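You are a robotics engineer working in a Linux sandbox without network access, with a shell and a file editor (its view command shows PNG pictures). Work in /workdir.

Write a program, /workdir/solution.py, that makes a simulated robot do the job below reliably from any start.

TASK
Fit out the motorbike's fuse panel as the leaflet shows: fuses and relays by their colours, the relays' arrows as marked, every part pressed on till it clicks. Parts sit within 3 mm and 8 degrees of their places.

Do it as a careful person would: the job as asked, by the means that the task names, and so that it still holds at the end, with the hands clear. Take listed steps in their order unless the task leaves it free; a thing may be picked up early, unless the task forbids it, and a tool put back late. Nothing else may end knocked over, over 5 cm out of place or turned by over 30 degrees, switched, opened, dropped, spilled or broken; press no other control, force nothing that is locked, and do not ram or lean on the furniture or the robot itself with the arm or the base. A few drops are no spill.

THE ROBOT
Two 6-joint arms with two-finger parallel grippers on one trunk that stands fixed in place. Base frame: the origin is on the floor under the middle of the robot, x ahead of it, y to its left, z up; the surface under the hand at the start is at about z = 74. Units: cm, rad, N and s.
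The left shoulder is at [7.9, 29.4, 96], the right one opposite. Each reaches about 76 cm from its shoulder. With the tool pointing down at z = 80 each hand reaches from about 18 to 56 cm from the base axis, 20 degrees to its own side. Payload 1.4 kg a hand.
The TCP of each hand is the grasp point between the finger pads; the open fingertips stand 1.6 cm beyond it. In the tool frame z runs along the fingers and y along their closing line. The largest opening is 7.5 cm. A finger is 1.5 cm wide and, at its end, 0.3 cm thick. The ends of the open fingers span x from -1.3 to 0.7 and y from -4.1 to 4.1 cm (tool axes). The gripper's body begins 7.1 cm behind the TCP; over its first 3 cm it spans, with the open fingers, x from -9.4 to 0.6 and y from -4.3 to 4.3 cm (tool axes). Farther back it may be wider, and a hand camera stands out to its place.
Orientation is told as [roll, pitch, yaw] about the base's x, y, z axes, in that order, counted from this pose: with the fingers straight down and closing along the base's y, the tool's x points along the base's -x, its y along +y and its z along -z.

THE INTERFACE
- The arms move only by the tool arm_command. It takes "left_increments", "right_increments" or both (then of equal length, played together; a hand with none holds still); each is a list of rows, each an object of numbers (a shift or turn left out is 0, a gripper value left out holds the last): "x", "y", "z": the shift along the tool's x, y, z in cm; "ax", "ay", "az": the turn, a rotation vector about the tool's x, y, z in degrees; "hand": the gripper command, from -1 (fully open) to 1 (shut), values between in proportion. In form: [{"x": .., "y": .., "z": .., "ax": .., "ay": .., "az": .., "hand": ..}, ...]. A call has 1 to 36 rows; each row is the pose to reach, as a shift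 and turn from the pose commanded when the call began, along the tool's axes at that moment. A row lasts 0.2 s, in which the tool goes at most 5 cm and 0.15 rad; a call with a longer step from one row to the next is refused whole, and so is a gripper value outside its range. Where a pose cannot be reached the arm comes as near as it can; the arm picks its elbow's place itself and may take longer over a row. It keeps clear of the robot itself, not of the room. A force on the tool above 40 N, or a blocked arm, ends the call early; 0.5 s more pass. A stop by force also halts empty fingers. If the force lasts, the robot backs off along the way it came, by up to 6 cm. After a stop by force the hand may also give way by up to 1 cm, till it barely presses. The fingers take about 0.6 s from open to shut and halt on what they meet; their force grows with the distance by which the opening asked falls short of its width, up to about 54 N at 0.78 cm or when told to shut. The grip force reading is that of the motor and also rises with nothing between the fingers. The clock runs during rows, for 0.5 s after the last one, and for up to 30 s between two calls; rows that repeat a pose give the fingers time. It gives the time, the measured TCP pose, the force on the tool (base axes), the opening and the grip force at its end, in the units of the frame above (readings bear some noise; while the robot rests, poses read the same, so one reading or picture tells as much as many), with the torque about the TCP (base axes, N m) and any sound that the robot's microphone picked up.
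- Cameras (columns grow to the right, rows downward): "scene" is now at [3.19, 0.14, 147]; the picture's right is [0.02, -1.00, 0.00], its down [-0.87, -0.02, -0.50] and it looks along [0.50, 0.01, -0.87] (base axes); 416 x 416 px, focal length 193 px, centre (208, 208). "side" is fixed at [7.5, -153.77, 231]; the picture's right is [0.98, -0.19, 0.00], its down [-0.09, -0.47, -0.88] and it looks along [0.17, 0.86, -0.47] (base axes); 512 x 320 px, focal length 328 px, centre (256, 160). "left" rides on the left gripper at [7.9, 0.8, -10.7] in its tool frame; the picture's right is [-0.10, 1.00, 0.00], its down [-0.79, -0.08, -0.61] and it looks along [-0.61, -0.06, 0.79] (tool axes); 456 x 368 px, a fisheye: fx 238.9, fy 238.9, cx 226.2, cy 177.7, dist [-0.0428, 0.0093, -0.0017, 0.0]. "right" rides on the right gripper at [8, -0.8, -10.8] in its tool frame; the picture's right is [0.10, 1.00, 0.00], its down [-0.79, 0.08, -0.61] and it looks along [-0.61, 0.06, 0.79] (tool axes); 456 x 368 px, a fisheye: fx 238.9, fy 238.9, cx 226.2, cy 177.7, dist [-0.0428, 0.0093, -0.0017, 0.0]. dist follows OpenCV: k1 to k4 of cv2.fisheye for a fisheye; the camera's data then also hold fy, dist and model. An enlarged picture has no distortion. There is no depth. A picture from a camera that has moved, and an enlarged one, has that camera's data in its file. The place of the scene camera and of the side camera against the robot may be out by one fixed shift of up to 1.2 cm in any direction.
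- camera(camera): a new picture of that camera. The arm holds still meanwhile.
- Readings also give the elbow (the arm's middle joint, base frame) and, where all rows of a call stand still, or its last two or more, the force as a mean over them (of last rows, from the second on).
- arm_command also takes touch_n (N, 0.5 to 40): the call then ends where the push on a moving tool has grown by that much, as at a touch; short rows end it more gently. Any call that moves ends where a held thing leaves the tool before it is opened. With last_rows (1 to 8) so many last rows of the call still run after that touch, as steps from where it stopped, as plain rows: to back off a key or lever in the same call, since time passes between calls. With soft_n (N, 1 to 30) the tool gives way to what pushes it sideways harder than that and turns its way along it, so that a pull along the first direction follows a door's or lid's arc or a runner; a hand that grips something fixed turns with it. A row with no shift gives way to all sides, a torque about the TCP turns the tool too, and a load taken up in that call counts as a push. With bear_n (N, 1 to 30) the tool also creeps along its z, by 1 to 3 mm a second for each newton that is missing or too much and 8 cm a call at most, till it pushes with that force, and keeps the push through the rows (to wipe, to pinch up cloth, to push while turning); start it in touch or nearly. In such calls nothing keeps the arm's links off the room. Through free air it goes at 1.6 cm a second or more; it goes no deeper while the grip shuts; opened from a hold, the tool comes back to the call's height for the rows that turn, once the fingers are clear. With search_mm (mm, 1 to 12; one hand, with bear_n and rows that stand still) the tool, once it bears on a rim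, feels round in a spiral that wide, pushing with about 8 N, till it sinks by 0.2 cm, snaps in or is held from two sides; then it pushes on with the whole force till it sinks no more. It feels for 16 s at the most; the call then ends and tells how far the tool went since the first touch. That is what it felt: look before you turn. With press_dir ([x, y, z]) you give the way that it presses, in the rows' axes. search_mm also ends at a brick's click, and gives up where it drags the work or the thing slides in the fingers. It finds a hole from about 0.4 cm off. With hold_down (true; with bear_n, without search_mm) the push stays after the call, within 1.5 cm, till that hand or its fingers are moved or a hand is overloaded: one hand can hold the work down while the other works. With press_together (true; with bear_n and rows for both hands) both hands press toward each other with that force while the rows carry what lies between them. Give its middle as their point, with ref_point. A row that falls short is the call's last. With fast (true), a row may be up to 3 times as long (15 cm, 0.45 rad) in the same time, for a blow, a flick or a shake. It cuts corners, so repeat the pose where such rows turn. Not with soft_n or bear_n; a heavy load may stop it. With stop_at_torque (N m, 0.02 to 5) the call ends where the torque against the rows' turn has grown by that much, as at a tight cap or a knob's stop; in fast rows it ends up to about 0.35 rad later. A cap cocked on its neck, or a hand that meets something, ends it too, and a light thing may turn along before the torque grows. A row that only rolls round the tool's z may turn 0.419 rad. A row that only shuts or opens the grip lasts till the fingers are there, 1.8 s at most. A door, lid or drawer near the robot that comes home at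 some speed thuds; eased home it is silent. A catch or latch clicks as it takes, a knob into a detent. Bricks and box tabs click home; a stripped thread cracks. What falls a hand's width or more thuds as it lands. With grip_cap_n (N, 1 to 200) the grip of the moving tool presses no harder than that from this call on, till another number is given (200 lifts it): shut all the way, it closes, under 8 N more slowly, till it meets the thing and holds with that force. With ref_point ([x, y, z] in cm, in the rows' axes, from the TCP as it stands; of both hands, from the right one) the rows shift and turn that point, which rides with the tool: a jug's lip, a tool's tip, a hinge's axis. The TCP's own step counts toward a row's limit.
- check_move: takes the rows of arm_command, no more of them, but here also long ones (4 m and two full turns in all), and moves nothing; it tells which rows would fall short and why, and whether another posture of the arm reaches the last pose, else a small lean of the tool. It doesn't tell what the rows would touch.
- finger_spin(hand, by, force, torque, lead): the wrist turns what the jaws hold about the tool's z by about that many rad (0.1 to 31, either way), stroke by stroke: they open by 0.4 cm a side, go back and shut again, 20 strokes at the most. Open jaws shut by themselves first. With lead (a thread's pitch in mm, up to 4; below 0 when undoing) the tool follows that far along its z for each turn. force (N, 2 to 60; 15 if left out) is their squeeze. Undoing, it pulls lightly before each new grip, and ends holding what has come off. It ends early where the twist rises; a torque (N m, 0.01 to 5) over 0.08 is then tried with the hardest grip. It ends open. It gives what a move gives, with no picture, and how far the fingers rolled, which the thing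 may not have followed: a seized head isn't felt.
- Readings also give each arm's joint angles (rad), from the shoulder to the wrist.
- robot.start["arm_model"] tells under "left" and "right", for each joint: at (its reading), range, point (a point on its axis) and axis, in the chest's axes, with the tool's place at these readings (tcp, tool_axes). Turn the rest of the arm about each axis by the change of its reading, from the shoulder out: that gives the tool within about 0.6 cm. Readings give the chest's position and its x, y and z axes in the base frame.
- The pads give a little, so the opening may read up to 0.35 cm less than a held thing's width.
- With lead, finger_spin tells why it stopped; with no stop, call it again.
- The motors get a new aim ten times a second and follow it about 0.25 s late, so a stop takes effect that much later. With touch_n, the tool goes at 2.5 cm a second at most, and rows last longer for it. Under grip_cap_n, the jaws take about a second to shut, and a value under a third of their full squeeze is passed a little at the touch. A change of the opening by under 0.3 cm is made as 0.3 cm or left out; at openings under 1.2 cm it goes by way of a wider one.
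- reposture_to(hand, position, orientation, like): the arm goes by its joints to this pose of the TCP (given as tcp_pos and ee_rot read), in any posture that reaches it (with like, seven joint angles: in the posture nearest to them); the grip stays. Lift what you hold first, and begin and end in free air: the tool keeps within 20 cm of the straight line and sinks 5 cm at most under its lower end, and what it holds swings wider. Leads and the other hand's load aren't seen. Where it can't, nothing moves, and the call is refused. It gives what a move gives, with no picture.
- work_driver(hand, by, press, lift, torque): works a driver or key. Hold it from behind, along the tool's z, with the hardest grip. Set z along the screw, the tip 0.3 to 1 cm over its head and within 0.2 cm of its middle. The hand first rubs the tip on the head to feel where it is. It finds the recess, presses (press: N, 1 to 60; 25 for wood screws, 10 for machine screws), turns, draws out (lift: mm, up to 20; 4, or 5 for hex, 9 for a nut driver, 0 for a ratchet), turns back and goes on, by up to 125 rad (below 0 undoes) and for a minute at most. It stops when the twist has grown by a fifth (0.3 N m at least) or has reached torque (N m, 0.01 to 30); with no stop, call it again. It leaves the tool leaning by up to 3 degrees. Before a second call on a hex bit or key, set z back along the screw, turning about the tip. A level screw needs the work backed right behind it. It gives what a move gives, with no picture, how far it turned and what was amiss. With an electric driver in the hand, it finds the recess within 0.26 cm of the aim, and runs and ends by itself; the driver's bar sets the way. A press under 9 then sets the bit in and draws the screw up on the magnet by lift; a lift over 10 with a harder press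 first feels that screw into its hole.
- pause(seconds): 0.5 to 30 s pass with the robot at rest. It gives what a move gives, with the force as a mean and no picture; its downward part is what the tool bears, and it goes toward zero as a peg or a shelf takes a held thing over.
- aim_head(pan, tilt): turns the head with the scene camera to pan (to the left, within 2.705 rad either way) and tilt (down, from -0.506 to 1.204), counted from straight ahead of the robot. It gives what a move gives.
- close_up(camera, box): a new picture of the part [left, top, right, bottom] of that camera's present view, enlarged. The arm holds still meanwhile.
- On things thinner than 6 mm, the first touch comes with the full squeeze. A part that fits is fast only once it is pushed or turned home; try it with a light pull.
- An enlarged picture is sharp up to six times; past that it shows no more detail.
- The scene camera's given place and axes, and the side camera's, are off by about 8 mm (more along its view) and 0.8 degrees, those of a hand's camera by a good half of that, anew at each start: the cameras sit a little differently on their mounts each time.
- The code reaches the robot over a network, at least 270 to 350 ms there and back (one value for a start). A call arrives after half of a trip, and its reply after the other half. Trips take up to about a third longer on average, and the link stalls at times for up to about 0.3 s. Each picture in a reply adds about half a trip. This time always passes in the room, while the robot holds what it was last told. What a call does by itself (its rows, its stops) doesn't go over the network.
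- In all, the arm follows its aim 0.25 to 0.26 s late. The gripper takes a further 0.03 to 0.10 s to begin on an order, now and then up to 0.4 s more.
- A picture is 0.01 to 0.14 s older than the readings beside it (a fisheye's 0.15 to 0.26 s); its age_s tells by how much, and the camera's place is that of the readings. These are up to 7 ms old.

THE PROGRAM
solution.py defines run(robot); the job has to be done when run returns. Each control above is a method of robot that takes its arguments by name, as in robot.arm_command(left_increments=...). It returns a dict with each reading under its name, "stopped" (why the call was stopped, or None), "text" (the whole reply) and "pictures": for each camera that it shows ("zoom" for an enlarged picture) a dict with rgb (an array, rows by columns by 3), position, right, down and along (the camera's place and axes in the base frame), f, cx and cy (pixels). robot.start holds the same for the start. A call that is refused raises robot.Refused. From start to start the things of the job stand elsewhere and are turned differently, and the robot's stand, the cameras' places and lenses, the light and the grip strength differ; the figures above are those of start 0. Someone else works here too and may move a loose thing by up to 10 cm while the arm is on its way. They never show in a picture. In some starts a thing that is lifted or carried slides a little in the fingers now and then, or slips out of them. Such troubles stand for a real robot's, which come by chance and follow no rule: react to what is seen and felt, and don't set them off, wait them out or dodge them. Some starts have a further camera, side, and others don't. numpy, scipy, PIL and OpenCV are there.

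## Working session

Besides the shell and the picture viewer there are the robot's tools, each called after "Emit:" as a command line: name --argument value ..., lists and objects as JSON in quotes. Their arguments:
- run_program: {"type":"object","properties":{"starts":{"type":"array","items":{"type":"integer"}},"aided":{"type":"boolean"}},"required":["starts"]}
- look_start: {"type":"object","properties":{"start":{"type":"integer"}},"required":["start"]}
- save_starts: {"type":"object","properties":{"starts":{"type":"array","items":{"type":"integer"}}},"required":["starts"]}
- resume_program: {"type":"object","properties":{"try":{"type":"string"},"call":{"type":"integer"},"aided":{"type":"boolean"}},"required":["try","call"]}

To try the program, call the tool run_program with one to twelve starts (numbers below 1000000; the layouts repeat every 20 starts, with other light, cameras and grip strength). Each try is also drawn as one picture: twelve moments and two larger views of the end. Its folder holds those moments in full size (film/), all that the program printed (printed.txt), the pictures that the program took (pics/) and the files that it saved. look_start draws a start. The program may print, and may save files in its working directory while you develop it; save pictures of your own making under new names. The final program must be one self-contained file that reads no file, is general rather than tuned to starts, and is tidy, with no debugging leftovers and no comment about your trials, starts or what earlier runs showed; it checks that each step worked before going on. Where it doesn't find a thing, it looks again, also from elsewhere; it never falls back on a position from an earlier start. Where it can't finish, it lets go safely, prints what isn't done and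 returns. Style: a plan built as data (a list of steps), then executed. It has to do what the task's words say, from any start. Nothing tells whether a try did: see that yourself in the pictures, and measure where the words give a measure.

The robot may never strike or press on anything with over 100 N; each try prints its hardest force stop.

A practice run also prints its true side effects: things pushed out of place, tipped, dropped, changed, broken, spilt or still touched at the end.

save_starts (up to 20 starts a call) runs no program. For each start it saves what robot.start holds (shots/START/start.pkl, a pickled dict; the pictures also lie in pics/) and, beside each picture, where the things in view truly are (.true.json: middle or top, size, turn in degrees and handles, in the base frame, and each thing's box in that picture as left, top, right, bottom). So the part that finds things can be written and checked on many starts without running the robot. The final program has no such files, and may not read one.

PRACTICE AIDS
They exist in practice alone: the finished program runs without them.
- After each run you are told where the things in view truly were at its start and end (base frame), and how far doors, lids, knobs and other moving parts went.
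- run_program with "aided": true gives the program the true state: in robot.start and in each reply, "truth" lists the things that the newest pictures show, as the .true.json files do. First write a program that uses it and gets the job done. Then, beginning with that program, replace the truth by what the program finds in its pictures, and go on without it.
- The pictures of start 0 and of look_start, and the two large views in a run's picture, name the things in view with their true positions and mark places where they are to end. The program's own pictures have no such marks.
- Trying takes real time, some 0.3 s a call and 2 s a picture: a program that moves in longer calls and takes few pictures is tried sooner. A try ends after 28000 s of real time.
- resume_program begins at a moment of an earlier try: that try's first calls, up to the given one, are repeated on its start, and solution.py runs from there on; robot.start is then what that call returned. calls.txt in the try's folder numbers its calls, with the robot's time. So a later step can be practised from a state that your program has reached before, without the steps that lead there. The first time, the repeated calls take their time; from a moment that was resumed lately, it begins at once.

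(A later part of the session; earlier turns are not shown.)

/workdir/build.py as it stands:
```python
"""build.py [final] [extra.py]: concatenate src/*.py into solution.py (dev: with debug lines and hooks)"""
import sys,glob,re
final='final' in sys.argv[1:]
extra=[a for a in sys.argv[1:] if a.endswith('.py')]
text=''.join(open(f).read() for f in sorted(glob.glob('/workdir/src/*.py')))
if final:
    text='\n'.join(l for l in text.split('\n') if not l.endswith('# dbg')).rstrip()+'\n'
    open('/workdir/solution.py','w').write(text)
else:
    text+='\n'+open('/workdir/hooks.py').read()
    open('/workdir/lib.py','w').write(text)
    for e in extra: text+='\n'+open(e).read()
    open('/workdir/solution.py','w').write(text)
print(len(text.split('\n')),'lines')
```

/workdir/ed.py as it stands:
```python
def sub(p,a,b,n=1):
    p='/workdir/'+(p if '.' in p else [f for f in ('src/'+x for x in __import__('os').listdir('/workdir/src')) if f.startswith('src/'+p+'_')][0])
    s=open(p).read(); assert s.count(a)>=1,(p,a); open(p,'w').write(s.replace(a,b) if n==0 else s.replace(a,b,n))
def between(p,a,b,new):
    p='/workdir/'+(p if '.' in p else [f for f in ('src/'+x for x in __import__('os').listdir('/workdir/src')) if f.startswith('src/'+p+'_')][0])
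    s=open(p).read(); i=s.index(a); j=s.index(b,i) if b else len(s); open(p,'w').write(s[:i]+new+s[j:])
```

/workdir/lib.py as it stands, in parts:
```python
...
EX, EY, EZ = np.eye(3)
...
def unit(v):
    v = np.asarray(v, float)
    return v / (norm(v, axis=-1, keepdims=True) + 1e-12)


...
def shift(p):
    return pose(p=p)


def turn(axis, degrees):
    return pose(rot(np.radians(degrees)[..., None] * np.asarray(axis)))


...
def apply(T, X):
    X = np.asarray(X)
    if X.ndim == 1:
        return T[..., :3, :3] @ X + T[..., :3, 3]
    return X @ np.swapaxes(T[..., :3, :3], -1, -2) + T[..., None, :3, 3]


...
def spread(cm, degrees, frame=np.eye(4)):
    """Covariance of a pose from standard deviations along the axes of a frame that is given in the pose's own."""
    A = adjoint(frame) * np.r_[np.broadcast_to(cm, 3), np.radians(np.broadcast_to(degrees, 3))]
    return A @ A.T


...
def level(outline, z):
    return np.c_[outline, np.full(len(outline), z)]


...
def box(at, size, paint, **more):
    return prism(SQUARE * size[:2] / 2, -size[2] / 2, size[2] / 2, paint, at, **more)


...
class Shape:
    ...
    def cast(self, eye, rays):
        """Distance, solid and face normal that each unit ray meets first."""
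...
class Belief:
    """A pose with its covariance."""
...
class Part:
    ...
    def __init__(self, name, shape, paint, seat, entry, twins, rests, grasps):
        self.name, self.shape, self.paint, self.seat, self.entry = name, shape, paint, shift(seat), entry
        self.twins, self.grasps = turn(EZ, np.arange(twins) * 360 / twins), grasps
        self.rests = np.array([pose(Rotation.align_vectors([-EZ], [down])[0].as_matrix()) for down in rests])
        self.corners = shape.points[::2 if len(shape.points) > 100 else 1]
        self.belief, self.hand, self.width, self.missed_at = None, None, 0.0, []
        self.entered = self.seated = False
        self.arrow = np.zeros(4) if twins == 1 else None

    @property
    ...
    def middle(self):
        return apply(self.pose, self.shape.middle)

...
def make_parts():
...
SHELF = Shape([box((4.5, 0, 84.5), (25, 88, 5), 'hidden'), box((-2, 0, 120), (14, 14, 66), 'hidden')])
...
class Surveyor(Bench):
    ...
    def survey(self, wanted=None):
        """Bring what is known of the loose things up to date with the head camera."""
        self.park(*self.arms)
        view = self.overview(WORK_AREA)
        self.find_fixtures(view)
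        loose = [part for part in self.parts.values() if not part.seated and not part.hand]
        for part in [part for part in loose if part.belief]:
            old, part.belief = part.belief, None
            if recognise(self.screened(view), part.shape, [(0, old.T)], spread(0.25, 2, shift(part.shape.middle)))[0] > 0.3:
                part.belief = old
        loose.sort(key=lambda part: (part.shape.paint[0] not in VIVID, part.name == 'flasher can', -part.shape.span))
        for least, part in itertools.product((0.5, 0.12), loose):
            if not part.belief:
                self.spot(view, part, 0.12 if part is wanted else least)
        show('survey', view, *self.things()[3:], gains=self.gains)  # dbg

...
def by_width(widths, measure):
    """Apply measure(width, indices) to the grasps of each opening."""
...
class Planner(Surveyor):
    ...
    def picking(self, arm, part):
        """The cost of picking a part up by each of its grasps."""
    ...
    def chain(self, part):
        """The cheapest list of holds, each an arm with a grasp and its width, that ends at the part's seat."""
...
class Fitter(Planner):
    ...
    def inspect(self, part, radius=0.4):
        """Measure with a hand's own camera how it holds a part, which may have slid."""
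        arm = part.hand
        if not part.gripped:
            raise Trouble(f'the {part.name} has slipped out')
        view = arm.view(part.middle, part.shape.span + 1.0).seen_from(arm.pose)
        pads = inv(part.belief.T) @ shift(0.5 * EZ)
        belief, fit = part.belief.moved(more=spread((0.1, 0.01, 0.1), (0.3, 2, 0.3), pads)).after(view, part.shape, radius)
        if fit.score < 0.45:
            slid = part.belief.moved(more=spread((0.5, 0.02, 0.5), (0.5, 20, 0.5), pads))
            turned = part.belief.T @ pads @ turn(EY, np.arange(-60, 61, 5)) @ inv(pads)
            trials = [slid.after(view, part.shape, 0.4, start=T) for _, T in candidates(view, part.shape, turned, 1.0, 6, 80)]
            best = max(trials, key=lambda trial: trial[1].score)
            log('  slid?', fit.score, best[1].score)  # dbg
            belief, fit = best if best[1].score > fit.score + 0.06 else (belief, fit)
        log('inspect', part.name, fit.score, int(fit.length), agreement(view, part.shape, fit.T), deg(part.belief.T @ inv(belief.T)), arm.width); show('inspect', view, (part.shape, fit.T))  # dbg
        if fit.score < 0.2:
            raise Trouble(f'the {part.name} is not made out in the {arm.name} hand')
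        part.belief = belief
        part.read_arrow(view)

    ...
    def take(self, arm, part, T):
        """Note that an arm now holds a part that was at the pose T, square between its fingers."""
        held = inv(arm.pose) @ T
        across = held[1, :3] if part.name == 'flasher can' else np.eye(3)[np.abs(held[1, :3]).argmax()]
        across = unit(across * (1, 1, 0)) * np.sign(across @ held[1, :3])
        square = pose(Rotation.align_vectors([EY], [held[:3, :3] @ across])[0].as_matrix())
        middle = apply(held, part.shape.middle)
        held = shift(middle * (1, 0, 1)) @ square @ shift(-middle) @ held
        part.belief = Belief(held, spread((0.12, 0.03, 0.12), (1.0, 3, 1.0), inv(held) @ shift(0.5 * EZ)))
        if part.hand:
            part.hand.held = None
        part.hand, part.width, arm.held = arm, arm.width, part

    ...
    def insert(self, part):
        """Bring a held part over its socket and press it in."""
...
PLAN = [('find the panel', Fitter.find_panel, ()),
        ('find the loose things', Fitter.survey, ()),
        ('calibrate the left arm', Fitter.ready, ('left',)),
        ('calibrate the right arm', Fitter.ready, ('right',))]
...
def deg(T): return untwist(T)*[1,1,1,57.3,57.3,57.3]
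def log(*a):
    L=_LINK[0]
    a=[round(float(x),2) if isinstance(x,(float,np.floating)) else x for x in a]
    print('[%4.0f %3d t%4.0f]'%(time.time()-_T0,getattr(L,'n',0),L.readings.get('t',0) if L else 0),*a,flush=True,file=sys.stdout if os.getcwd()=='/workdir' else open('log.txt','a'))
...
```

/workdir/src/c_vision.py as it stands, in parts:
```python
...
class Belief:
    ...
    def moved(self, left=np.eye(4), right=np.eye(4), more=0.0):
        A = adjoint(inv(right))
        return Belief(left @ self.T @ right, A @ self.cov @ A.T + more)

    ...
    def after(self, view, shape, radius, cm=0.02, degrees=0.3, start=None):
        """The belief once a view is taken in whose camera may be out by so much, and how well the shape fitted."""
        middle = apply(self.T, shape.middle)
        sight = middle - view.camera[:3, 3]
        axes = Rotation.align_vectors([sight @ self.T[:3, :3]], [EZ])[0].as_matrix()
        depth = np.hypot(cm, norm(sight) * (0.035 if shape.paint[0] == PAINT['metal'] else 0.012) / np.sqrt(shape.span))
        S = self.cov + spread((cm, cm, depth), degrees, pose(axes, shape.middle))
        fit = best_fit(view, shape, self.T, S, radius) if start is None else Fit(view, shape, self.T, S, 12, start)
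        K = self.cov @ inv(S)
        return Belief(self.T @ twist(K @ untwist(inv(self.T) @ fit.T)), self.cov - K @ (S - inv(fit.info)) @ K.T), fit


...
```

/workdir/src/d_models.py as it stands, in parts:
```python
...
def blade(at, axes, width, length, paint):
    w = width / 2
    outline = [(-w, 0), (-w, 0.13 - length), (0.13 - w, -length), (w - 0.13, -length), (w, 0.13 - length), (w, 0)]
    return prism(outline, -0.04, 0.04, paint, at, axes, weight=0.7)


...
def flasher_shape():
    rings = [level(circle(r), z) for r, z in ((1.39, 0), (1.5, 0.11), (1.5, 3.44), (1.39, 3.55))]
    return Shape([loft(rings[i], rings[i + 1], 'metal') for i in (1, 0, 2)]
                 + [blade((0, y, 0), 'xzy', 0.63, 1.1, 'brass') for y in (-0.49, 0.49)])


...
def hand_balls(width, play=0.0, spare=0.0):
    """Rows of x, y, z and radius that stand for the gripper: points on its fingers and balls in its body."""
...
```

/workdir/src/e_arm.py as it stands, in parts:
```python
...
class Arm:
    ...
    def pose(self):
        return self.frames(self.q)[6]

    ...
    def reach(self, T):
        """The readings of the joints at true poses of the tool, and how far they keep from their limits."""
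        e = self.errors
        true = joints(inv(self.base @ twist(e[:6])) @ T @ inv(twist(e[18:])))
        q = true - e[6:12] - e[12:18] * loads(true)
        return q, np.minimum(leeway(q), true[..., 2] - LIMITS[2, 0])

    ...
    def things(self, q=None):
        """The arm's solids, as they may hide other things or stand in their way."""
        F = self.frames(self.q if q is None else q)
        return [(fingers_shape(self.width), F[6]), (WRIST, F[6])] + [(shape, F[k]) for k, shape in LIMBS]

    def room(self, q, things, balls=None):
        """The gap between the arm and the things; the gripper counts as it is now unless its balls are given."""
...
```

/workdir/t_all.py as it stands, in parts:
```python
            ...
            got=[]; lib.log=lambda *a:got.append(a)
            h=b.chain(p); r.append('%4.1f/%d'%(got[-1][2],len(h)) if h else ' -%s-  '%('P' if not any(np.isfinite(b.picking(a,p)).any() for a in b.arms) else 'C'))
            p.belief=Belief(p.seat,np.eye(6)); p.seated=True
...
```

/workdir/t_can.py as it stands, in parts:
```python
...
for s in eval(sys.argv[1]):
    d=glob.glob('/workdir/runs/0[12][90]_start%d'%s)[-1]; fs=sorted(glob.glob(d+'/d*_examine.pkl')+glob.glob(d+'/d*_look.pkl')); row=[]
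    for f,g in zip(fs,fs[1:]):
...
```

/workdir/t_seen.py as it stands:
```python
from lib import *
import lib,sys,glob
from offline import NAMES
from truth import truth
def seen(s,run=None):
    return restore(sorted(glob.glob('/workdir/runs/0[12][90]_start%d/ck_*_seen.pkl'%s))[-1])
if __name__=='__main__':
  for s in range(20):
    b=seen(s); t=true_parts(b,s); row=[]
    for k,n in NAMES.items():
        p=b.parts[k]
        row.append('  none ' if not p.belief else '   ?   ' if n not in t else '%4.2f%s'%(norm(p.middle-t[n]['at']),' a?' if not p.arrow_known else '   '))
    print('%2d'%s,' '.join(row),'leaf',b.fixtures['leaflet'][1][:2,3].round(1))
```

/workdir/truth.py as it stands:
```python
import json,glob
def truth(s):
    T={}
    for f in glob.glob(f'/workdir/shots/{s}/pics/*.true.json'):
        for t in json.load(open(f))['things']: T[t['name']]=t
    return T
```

View /tmp/m.png

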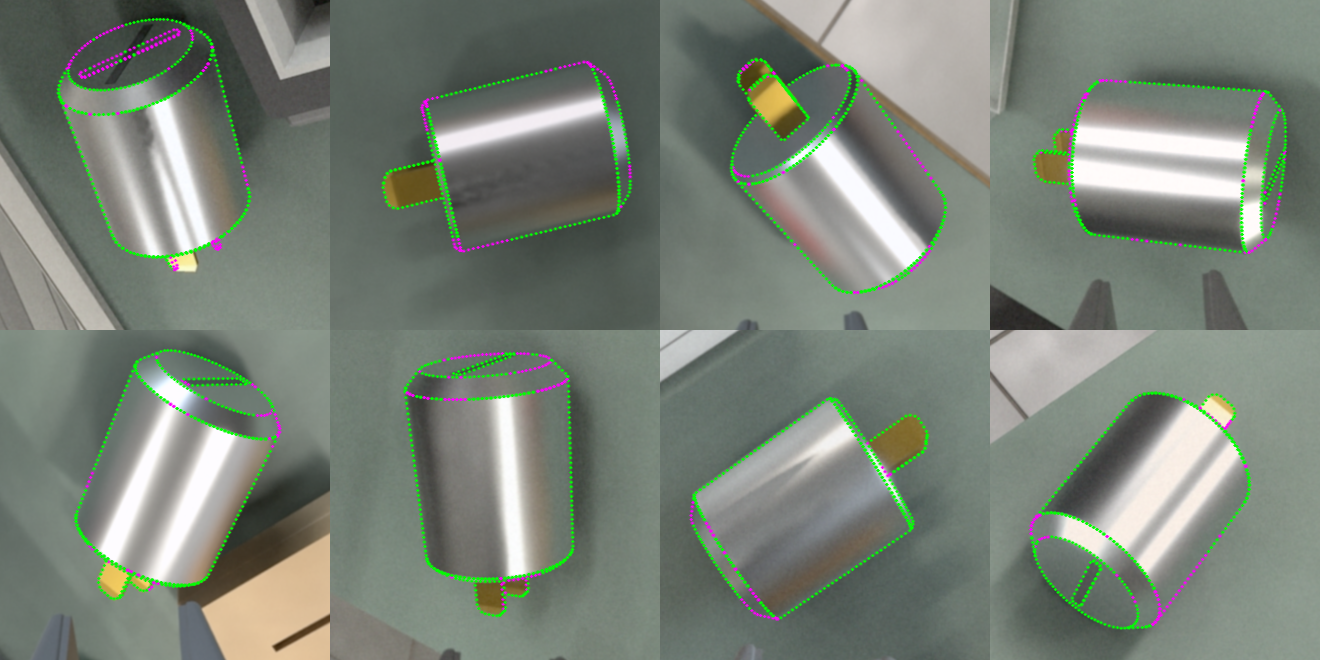

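```bash
cd /workdir && cat > /tmp/e.py <<'EOF'
import sys; sys.path.insert(0,'/workdir')
from ed import *
sub('d',"((1.39, 0), (1.5, 0.11), (1.5, 3.44), (1.39, 3.55))","((1.4, 0), (1.5, 0.1), (1.5, 3.3), (1.2, 3.6))")
sub('d',"""for i in (1, 0, 2)]
                 + [blade((0, y, 0), 'xzy', 0.63, 1.1, 'brass') for y in (-0.49, 0.49)])""","""for i in (1, 0, 2)]
                 + [box((0, 0, 3.6), (0.2, 2.0, 0.02), 'black', weight=2)]
                 + [blade((0, y, 0), 'xzy', 0.63, 1.1, 'brass') for y in (-0.5, 0.5)])""")
sub('c',"0.035 if shape.paint[0]","0.02 if shape.paint[0]")
sub('f',"        self.entered = self.seated = False\n","        self.entered = self.seated = False\n        self.round = name == 'flasher can'\n")
sub('j',"held[1, :3] if part.name == 'flasher can' else","held[1, :3] if part.round else")
sub('h',"part.name == 'flasher can', -part","part.round, -part")
sub('j',"""        log('inspect', part.name""","""        if part.round:
            spun = [belief.moved(right=T, more=spread(0.02, (0.2, 0.2, 8))).after(view, part.shape, 0.1)
                    for T in turn(EZ, np.arange(20, 161, 20))]
            best = max(spun, key=lambda trial: trial[1].score)
            log('  spun?', fit.score, best[1].score, deg(inv(belief.T) @ best[0].T)[5])  # dbg
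            belief, fit = best if best[1].score > fit.score + 0.025 else (belief, fit)
        log('inspect', part.name""")
EOF
python3 /tmp/e.py && python3 build.py && python3 t_can.py "[0,1,19,13,4,7,10]"; cat cover0.txt; cat t_why.py
```

```text
1938 lines
 0  5.3/2  7.4/3  6.4/2  2.6/2  4.3/2  4.3/2  6.4/3  7.3/2  3.3/1 |  5.5/2  6.2/3  9.3/3  2.5/2  4.5/2  4.6/2  5.3/2  6.1/2  3.3/1
 1  6.6/3  6.8/3  3.9/2  2.2/2  7.3/3  5.8/2  -P-    -P-    2.1/1 |  -P-    -P-    4.4/2  4.8/2  6.0/2  3.7/2  -C-    -P-    2.1/1
 2  5.4/3  5.9/3  7.2/2  3.5/2  5.3/2  7.3/2  7.3/3  6.0/2  1.4/1 |  5.9/3  5.8/3  9.8/3  2.8/2  7.1/3  8.9/3  7.4/2  3.7/2  1.4/1
 3  -P-    5.6/3  7.3/3  2.3/2  5.6/2  8.9/2  7.4/2  9.2/3  1.5/1 |  -P-    5.7/3  4.1/2  2.3/2  5.5/2  7.3/2  7.1/3  9.0/2  1.5/1
 4  5.8/3  6.1/3  3.8/2  2.7/2  7.9/3  -P-    7.7/3  -C-    1.3/1 |  6.7/3  6.6/3  4.1/2  2.6/2  7.7/3  -P-    7.8/3  7.1/3  1.3/1
 5  6.4/2  7.0/3  -C-    2.9/2  4.8/2  4.6/2  5.3/2  4.6/2  1.8/1 |  6.2/2  8.3/3  -C-    2.6/2  4.5/2  5.0/2  6.4/3  6.0/2  1.8/1
 6  8.4/2  -P-    -C-    -P-    6.1/2  9.1/3  5.3/2  8.4/2  2.9/1 |  7.2/2  -P-    7.2/3  -P-    4.5/2  7.1/2  7.4/3  6.8/2  2.9/1
 7  5.8/2  5.5/3  4.9/2  2.5/2  4.5/2  6.0/2  7.0/2  -P-    1.4/1 |  5.5/2  7.4/2  4.9/2  2.5/2  4.5/2  3.7/2  8.3/3  -C-    1.4/1
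 8  8.5/3  7.1/3  9.3/2  3.1/2  7.4/2  -C-    9.2/1  6.9/3  1.4/1 |  8.2/3  7.8/3 10.7/3  3.1/2  6.5/3  7.1/3  6.3/3  -C-    1.4/1
 9  5.7/3  5.9/3  4.4/2  2.6/2  7.7/3  9.1/3  7.8/3  -C-    1.8/1 |  5.7/3  -C-    5.3/2  2.6/2  7.7/3  9.1/2  8.0/3  -C-    1.8/1
10  6.5/2  6.8/3  -P-    4.2/2  4.3/2  4.3/2    ?    5.4/2  3.0/1 |  6.9/2  6.9/3  -P-    4.2/2  5.9/2  6.3/3    ?    6.5/3  3.0/1
11  6.3/3  -P-    -P-    3.0/2  7.5/2  4.5/2  8.4/1  7.4/3  1.4/1 |  5.9/3  9.9/3  -P-    3.0/2  5.7/2  7.9/3  8.2/2  6.9/2  1.4/1
12  6.0/3  1.6/1  -P-    3.0/2  6.4/3  5.3/2  7.3/2  5.3/2  2.1/1 |  5.9/3  1.6/1  -P-    3.0/2  5.3/2  4.5/2  7.1/3  6.0/2  2.1/1
13  1.7/1  5.9/3  -P-    3.4/2  7.4/2  5.3/2  7.1/3  9.7/3  1.4/1 |  1.7/1  5.8/3  8.5/3  3.2/2  7.1/3  6.0/2  7.7/2  -C-    1.4/1
14  6.1/3  6.1/3  6.2/2  4.0/2  5.3/2  5.3/2  7.3/2  8.2/2  1.6/1 |  8.5/2  6.6/3  4.7/2  4.2/2  6.4/3  5.2/2  7.1/3  8.3/3  1.6/1
15  -P-    6.7/3  6.9/2  2.4/2  4.7/2  3.8/2  5.2/2  5.3/2  1.4/1 |  -P-    8.9/3  5.6/2  2.5/2  -C-    6.7/3  6.9/2  4.5/2  1.4/1
16  8.5/3  -C-   11.4/3  4.5/2  6.3/2  6.2/2  7.2/3  -C-    1.7/1 |  8.0/3  8.2/3  -P-    4.5/2  8.8/3  5.0/2  7.2/3  8.4/3  1.7/1
17  6.4/3  5.3/3  4.7/2  2.9/2  5.3/2  6.3/3  7.8/3  8.2/2  2.1/1 |  6.3/3  6.1/3  5.4/2  2.9/2  6.4/3  5.3/2  7.7/3  6.8/3  2.1/1
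18  4.1/2  5.2/3  4.3/2  4.1/2  7.9/3  6.8/2  7.3/2  9.3/3  3.5/1 |  4.3/2  5.3/3  4.1/2  2.2/2  4.7/2  4.3/2  6.2/2  6.4/2  3.5/1
19  6.5/2  -P-    -C-    4.2/3  6.1/2  5.3/2  7.4/3  6.7/2  3.9/1 |  7.7/2  -P-    -C-    4.3/3  4.5/2  5.5/2  5.3/2  6.7/2  3.9/1
from offline import *
import sys,collections
cases=[(1,0,'red fuse'),(1,0,'blue fuse'),(1,1,'blue relay'),(1,1,'white relay'),(3,0,'blue relay'),(4,0,'green fuse'),(4,0,'blue fuse'),(6,0,'white relay'),(6,0,'flasher can'),(6,0,'ignition unit'),(7,0,'blue fuse'),(8,0,'green fuse'),(9,0,'blue fuse'),(10,0,'flasher can'),(11,0,'white relay'),(11,0,'flasher can'),(12,0,'flasher can'),(13,0,'flasher can'),(15,0,'blue relay'),(16,0,'white relay'),(16,1,'flasher can'),(19,0,'white relay'),(19,0,'flasher can')]
for s,flip,k in cases:
    b=bench(s,flip)
    for n in [a[2][0] for a in PLAN[4:]]:
        if n==k: break
        b.parts[n].belief=Belief(b.parts[n].seat,np.eye(6))
    p=b.parts[k]; g=p.grasps; poses=p.pose@g.poses; ok=poses[:,2,2]<-0.57
    names=['table','shelf','panel']+list(b.fixtures)+[n for n,q in b.parts.items() if q.belief and q is not p]
    out=[]
    for a in b.arms:
        q,m=a.reach(poses); m2=a.reach(poses@shift(-4*EZ))[1]; i=np.flatnonzero(ok&(np.minimum(m,m2)>.05))
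        if not len(i): out.append('unreach'); continue
        gaps=np.array([by_width(g.widths[i],lambda w,kk:a.room(q[i[kk]],[th],hand_balls(w,0,.5))) for th in b.things(but=p)]); gaps[0]+=.35 if p.shape.span<2 else -.1
        best=gaps.min(0).argmax(); out.append('%d reach, %d free, best %.2f %s'%(len(i),(gaps.min(0)>.2).sum(),gaps.min(0).max(),names[gaps[:,best].argmin()]))
    print(s,k,p.middle.round(1),'base',(p.middle-b.ground[1][1][:3,3])[:2].round(0),'axis %.0f'%np.degrees(np.arctan2(p.pose[1,2],p.pose[0,2])),out)Traceback (most recent call last):
  File "/workdir/t_can.py", line 12, in <module>
    p=P[name_of(t1[0][0])]; X=apply(up@t1[0][1],p.shape.middle)
        ~~~~~~~^^^^^^^^^^
  File "/workdir/t_can.py", line 5, in name_of
    def name_of(sh): return [k for k,p in P.items() if len(p.shape.solids)==len(sh.solids) and p.shape.paint[0]==sh.paint[0] and abs(p.shape.span-sh.span)<.05][0]
                            ~~~~~~~~~~~~~~~~~~~~~~~~~~~~~~~~~~~~~~~~~~~~~~~~~~~~~~~~~~~~~~~~~~~~~~~~~~~~~~~~~~~~~~~~~~~~~~~~~~~~~~~~~~~~~~~~~~~~~~~~~~~~~~~~~~~^^^
IndexError: list index out of range
```

```bash
cd /workdir && cat > t_real.py <<'EOF'
from lib import *
import lib,sys,time
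from t_seen import seen
ORDER=[a[2][0] for a in PLAN[4:]]
def real(s,upto=None):
    b=seen(s); old=b.parts; b.parts=make_parts()
    for k,p in b.parts.items():
        if old[k].belief:
            p.belief=old[k].belief.moved(left=shift(0.22*EZ)); low=apply(p.pose,p.corners)[:,2].min()
            if low<0: p.belief=p.belief.moved(left=shift(-low*EZ))
    for a in b.arms: a.base=shift(0.22*EZ)@a.base
    for k in ORDER[:ORDER.index(upto)] if upto else []: b.parts[k].belief=Belief(b.parts[k].seat,np.eye(6)); b.parts[k].seated=True
    return b
if __name__=='__main__':
  for s in eval(sys.argv[1]):
    b=real(s); r=[]; t0=time.time()
    for k in ORDER:
        p=b.parts[k]
        if not p.belief: r.append('   ?  '); continue
        got=[]; lib.log=lambda *a:got.append(a)
        h=b.chain(p); r.append('%4.1f/%d'%(got[-1][2],len(h)) if h else ' -%s-  '%('P' if not any(np.isfinite(b.picking(a,p)).any() for a in b.arms) else 'C'))
        p.belief=Belief(p.seat,np.eye(6)); p.seated=True
    print('%2d'%s,' '.join(r),'%.0fs'%(time.time()-t0),flush=True)
EOF
export OMP_NUM_THREADS=1 OPENBLAS_NUM_THREADS=1; (python3 t_real.py "range(0,10)" > /tmp/two0.txt 2>&1 &  python3 t_real.py "range(10,20)" > /tmp/two1.txt 2>&1; wait); cat /tmp/two0.txt /tmp/two1.txt; python3 -c "
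from lib import *
print({k:len(p.grasps.poses) for k,p in make_parts().items()})"
```

```text
 0  6.0/2  7.9/2  6.9/2  2.5/2  4.5/2  4.8/2  5.3/2  6.1/2  3.9/1 12s
 1  -C-    5.9/3  -C-    2.2/2  5.1/2  3.7/2  -P-    -C-    1.4/1 16s
 2  5.2/3  6.3/3  -P-    2.4/2  7.1/3  8.3/2  7.4/2  3.8/2  1.2/1 12s
 3  -P-    5.5/3  6.2/2  2.4/2  5.5/2  6.8/2  7.1/3  9.3/2  1.6/1 13s
 4  5.7/3  5.8/3  4.1/2  2.5/2  7.8/3  -P-    7.7/2  7.1/3  1.2/1 12s
 5  6.4/2  6.4/2  -P-    2.6/2  4.5/2  5.2/2  6.3/3  5.8/2  1.6/1 12s
 6  -P-    -P-    -C-    -P-    5.3/2  4.7/1  7.4/3  6.5/2  4.1/1 8s
 7  5.7/2  5.4/3  4.1/2  2.8/2  4.5/2  3.7/2  -C-    -C-    1.3/1 11s
 8  6.4/1  7.3/3  -P-    3.0/2  6.4/3  6.3/3  6.3/3  -C-    1.4/1 10s
 9  5.8/3  6.1/3  5.2/2  0.9/1  7.1/3  9.2/2  7.3/3  -C-    1.7/1 12s
10  6.6/2  6.7/3  -P-    4.2/2  5.4/2  6.3/3  5.3/2  6.5/3  2.9/1 13s
11  6.2/3  8.2/3  -P-    3.1/2  5.8/2  7.4/2  -P-    3.8/2  1.4/1 10s
12  5.9/3  2.0/1  -P-    3.4/2  6.8/2  4.3/2  6.4/3  6.9/2  1.7/1 11s
13  2.0/1  6.1/3  6.1/2  1.1/1  6.5/3  7.0/2  7.4/2  -C-    1.6/1 11s
14  5.8/3  6.1/3  5.5/2  1.2/1  6.5/3  5.3/2  6.3/3  8.8/3  1.3/1 16s
15  5.9/2  6.0/2  -P-    2.4/2  -C-    6.7/3  6.9/2  4.4/2  1.4/1 16s
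16  7.0/2 11.6/3  7.7/2  4.0/2  7.6/3  4.9/2  7.1/3  8.2/3  1.7/1 12s
17  5.6/3  -P-    5.2/2  3.0/2  6.8/2  5.3/2  7.7/3  7.1/3  1.7/1 13s
18  5.0/2  5.2/3  4.6/2  2.3/2  4.2/2  4.3/2  6.5/2  -P-    2.0/1 11s
19  6.0/2  -P-    -C-    4.5/3  5.3/2  5.3/2  5.3/2  2.8/1  3.9/1 10s
{'white relay': 2192, 'blue relay': 2192, 'yellow fuse': 2432, 'green fuse': 2432, 'red fuse': 2432, 'blue fuse': 2432, 'flasher can': 4056, 'ignition unit': 2236, 'lid': 1076}
```

```bash
cd /workdir && cat > t_why.py <<'EOF'
from t_real import *
B,W,C,I,Y,G,R,BF,L=ORDER
cases=[(1,B),(1,C),(1,R),(1,BF),(2,C),(3,B),(4,G),(5,C),(6,B),(6,W),(6,C),(6,I),(7,R),(7,BF),(8,C),(8,BF),(9,BF),(10,C),(11,C),(11,R),(12,C),(13,BF),(15,C),(15,Y),(17,W),(18,BF),(19,W),(19,C)]
def top(b,k,size=220,half=11):
    p=b.parts[k]; X=p.middle; eye=np.array([X[0],X[1],300.]); g=np.linspace(half,-half,size)
    pts=np.stack(np.meshgrid(X[0]+g,X[1]+g,indexing='ij'),-1).reshape(-1,2); rays=unit(level(pts,0)-eye)
    depth=np.full(len(rays),np.inf); im=np.zeros((len(rays),3))
    col=dict(blue=(255,80,0),red=(0,0,230),green=(0,200,0),yellow=(0,230,230),orange=(0,140,255),brass=(0,170,200),wood=(90,140,190),white=(255,255,255),grey=(160,160,160),dark=(70,70,70),black=(10,10,10),metal=(200,200,190),hidden=(110,130,110))
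    for sh,T in b.things():
        if sh is SHELF: continue
        d,s,n=sh.cast(apply(inv(T),eye),rays@T[:3,:3]); m=d<depth; depth[m]=d[m]; nz=(n@T[:3,:3].T)[m]@unit((.3,.3,1))
        im[m]=np.array([col[x[1]] for x in sh.solids])[s[m]]*(0.45+0.55*nz[:,None].clip(0))
    return im.reshape(size,size,3).astype(np.uint8)
if __name__=='__main__':
  ims=[]
  for s,k in cases:
    b=real(s,k); p=b.parts[k]; g=p.grasps; poses=p.pose@g.poses; ok=poses[:,2,2]<-0.57
    names=['table','shelf','panel']+list(b.fixtures)+[n for n,q in b.parts.items() if q.belief and q is not p]; out=[]
    for a in b.arms:
        q,m=a.reach(poses); m2=a.reach(poses@shift(-4*EZ))[1]; i=np.flatnonzero(ok&(np.minimum(m,m2)>.05))
        if not len(i): out.append('-'); continue
        gaps=np.array([by_width(g.widths[i],lambda w,kk:a.room(q[i[kk]],[th],hand_balls(w,0,.5))) for th in b.things(but=p)]); gaps[0]+=.35 if p.shape.span<2 else -.1
        best=gaps.min(0).argmax(); out.append('%d/%d %.2f %s'%((gaps.min(0)>.2).sum(),len(i),gaps.min(0).max(),names[gaps[:,best].argmin()]))
    print(s,k,p.middle.round(1),'base',(p.middle-b.ground[1][1][:3,3])[:2].round(0),out)
    im=top(b,k); cv2.putText(im,'%d %s'%(s,k),(2,14),0,.5,(255,0,255),1); ims.append(im)
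  ims+=[ims[0]*0]*(-len(ims)%7); cv2.imwrite('/tmp/m.png',np.vstack([np.hstack(ims[i:i+7]) for i in range(0,len(ims),7)]))
EOF
python3 t_why.py
```

```text
1 blue relay [ 0.9 23.3  1.5] base [43. 39.] ['25/109 0.75 relay stand', '-']
1 flasher can [ 10.9 -19.    1.6] base [53. -3.] ['1/83 0.35 table', '13/91 0.76 table']
1 red fuse [-19.6  13.2   0.3] base [23. 29.] ['0/132 0.18 fuse stand', '-']
1 blue fuse [-8.4  9.   0.6] base [34. 25.] ['2/132 0.29 panel', '-']
2 flasher can [ 8.5 -6.6  3. ] base [53.  4.] ['0/62 -0.05 panel', '0/114 -0.24 panel']
3 blue relay [-3.3 25.3  1.5] base [44. 35.] ['0/114 0.09 relay stand', '-']
4 green fuse [-7.9  5.8  1. ] base [38. 21.] ['0/313 -0.00 ignition unit', '0/48 -0.13 ignition unit']
5 flasher can [ 6.3 12.9  1.8] base [55. 14.] ['0/192 0.08 panel', '0/20 -0.23 panel']
6 blue relay [-3.4 13.2  1.8] base [54.  9.] ['0/79 0.10 relay stand', '0/1 -0.55 table']
6 white relay [ 0.3 23.2  1.4] base [58. 19.] ['0/65 -0.13 relay stand', '-']
6 flasher can [-13.9   0.7   1.5] base [43. -3.] ['13/240 0.82 table', '9/129 0.53 table']
6 ignition unit [ 10.1 -16.5   1.3] base [ 67. -20.] ['-', '-']
7 red fuse [-20.1  20.    0.3] base [28. 28.] ['2/190 0.21 fuse stand', '0/37 -2.08 shelf']
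7 blue fuse [-19.8  15.4   0.3] base [28. 23.] ['3/231 0.27 fuse stand', '0/69 -2.54 shelf']
8 flasher can [ 11.9 -20.1   1.5] base [68. -9.] ['-', '0/68 0.01 table']
8 blue fuse [-9.8  5.7  0.3] base [46. 17.] ['122/336 0.55 fuse stand', '2/30 0.31 table']
9 blue fuse [-19.2  13.4   0.4] base [30. 24.] ['27/153 0.79 shelf', '0/75 -1.30 shelf']
10 flasher can [ 8.4 -7.7  3. ] base [58. -6.] ['0/55 -0.62 panel', '0/135 -0.03 panel']
11 flasher can [13.4 -2.8  1.5] base [62.  4.] ['0/62 -1.21 panel', '0/49 -1.16 panel']
11 red fuse [-8.7 10.5  0.5] base [40. 18.] ['0/255 -0.27 panel', '0/24 -1.31 panel']
12 flasher can [16.  -1.1  1.7] base [67.  3.] ['0/15 0.18 table', '-']
13 blue fuse [-9.8 10.6  0.3] base [41. 22.] ['26/129 0.51 table', '-']
15 flasher can [  3.2 -14.8   1.7] base [ 50. -15.] ['0/45 -0.24 flasher stand', '0/150 -0.21 flasher stand']
15 yellow fuse [-8.1 26.3  0.3] base [39. 26.] ['85/129 0.73 table', '-']
17 white relay [ 4.4 13.1  1.8] base [54. 20.] ['0/85 -0.08 relay stand', '-']
18 blue fuse [-7.8  7.5  1.2] base [33. 12.] ['0/209 -0.11 panel', '0/74 -0.30 panel']
19 white relay [ 4.8 22.5  1.4] base [59. 18.] ['0/54 -0.13 relay stand', '-']
19 flasher can [  6.8 -24.    1.6] base [ 61. -28.] ['-', '2/65 0.49 flasher stand']
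```

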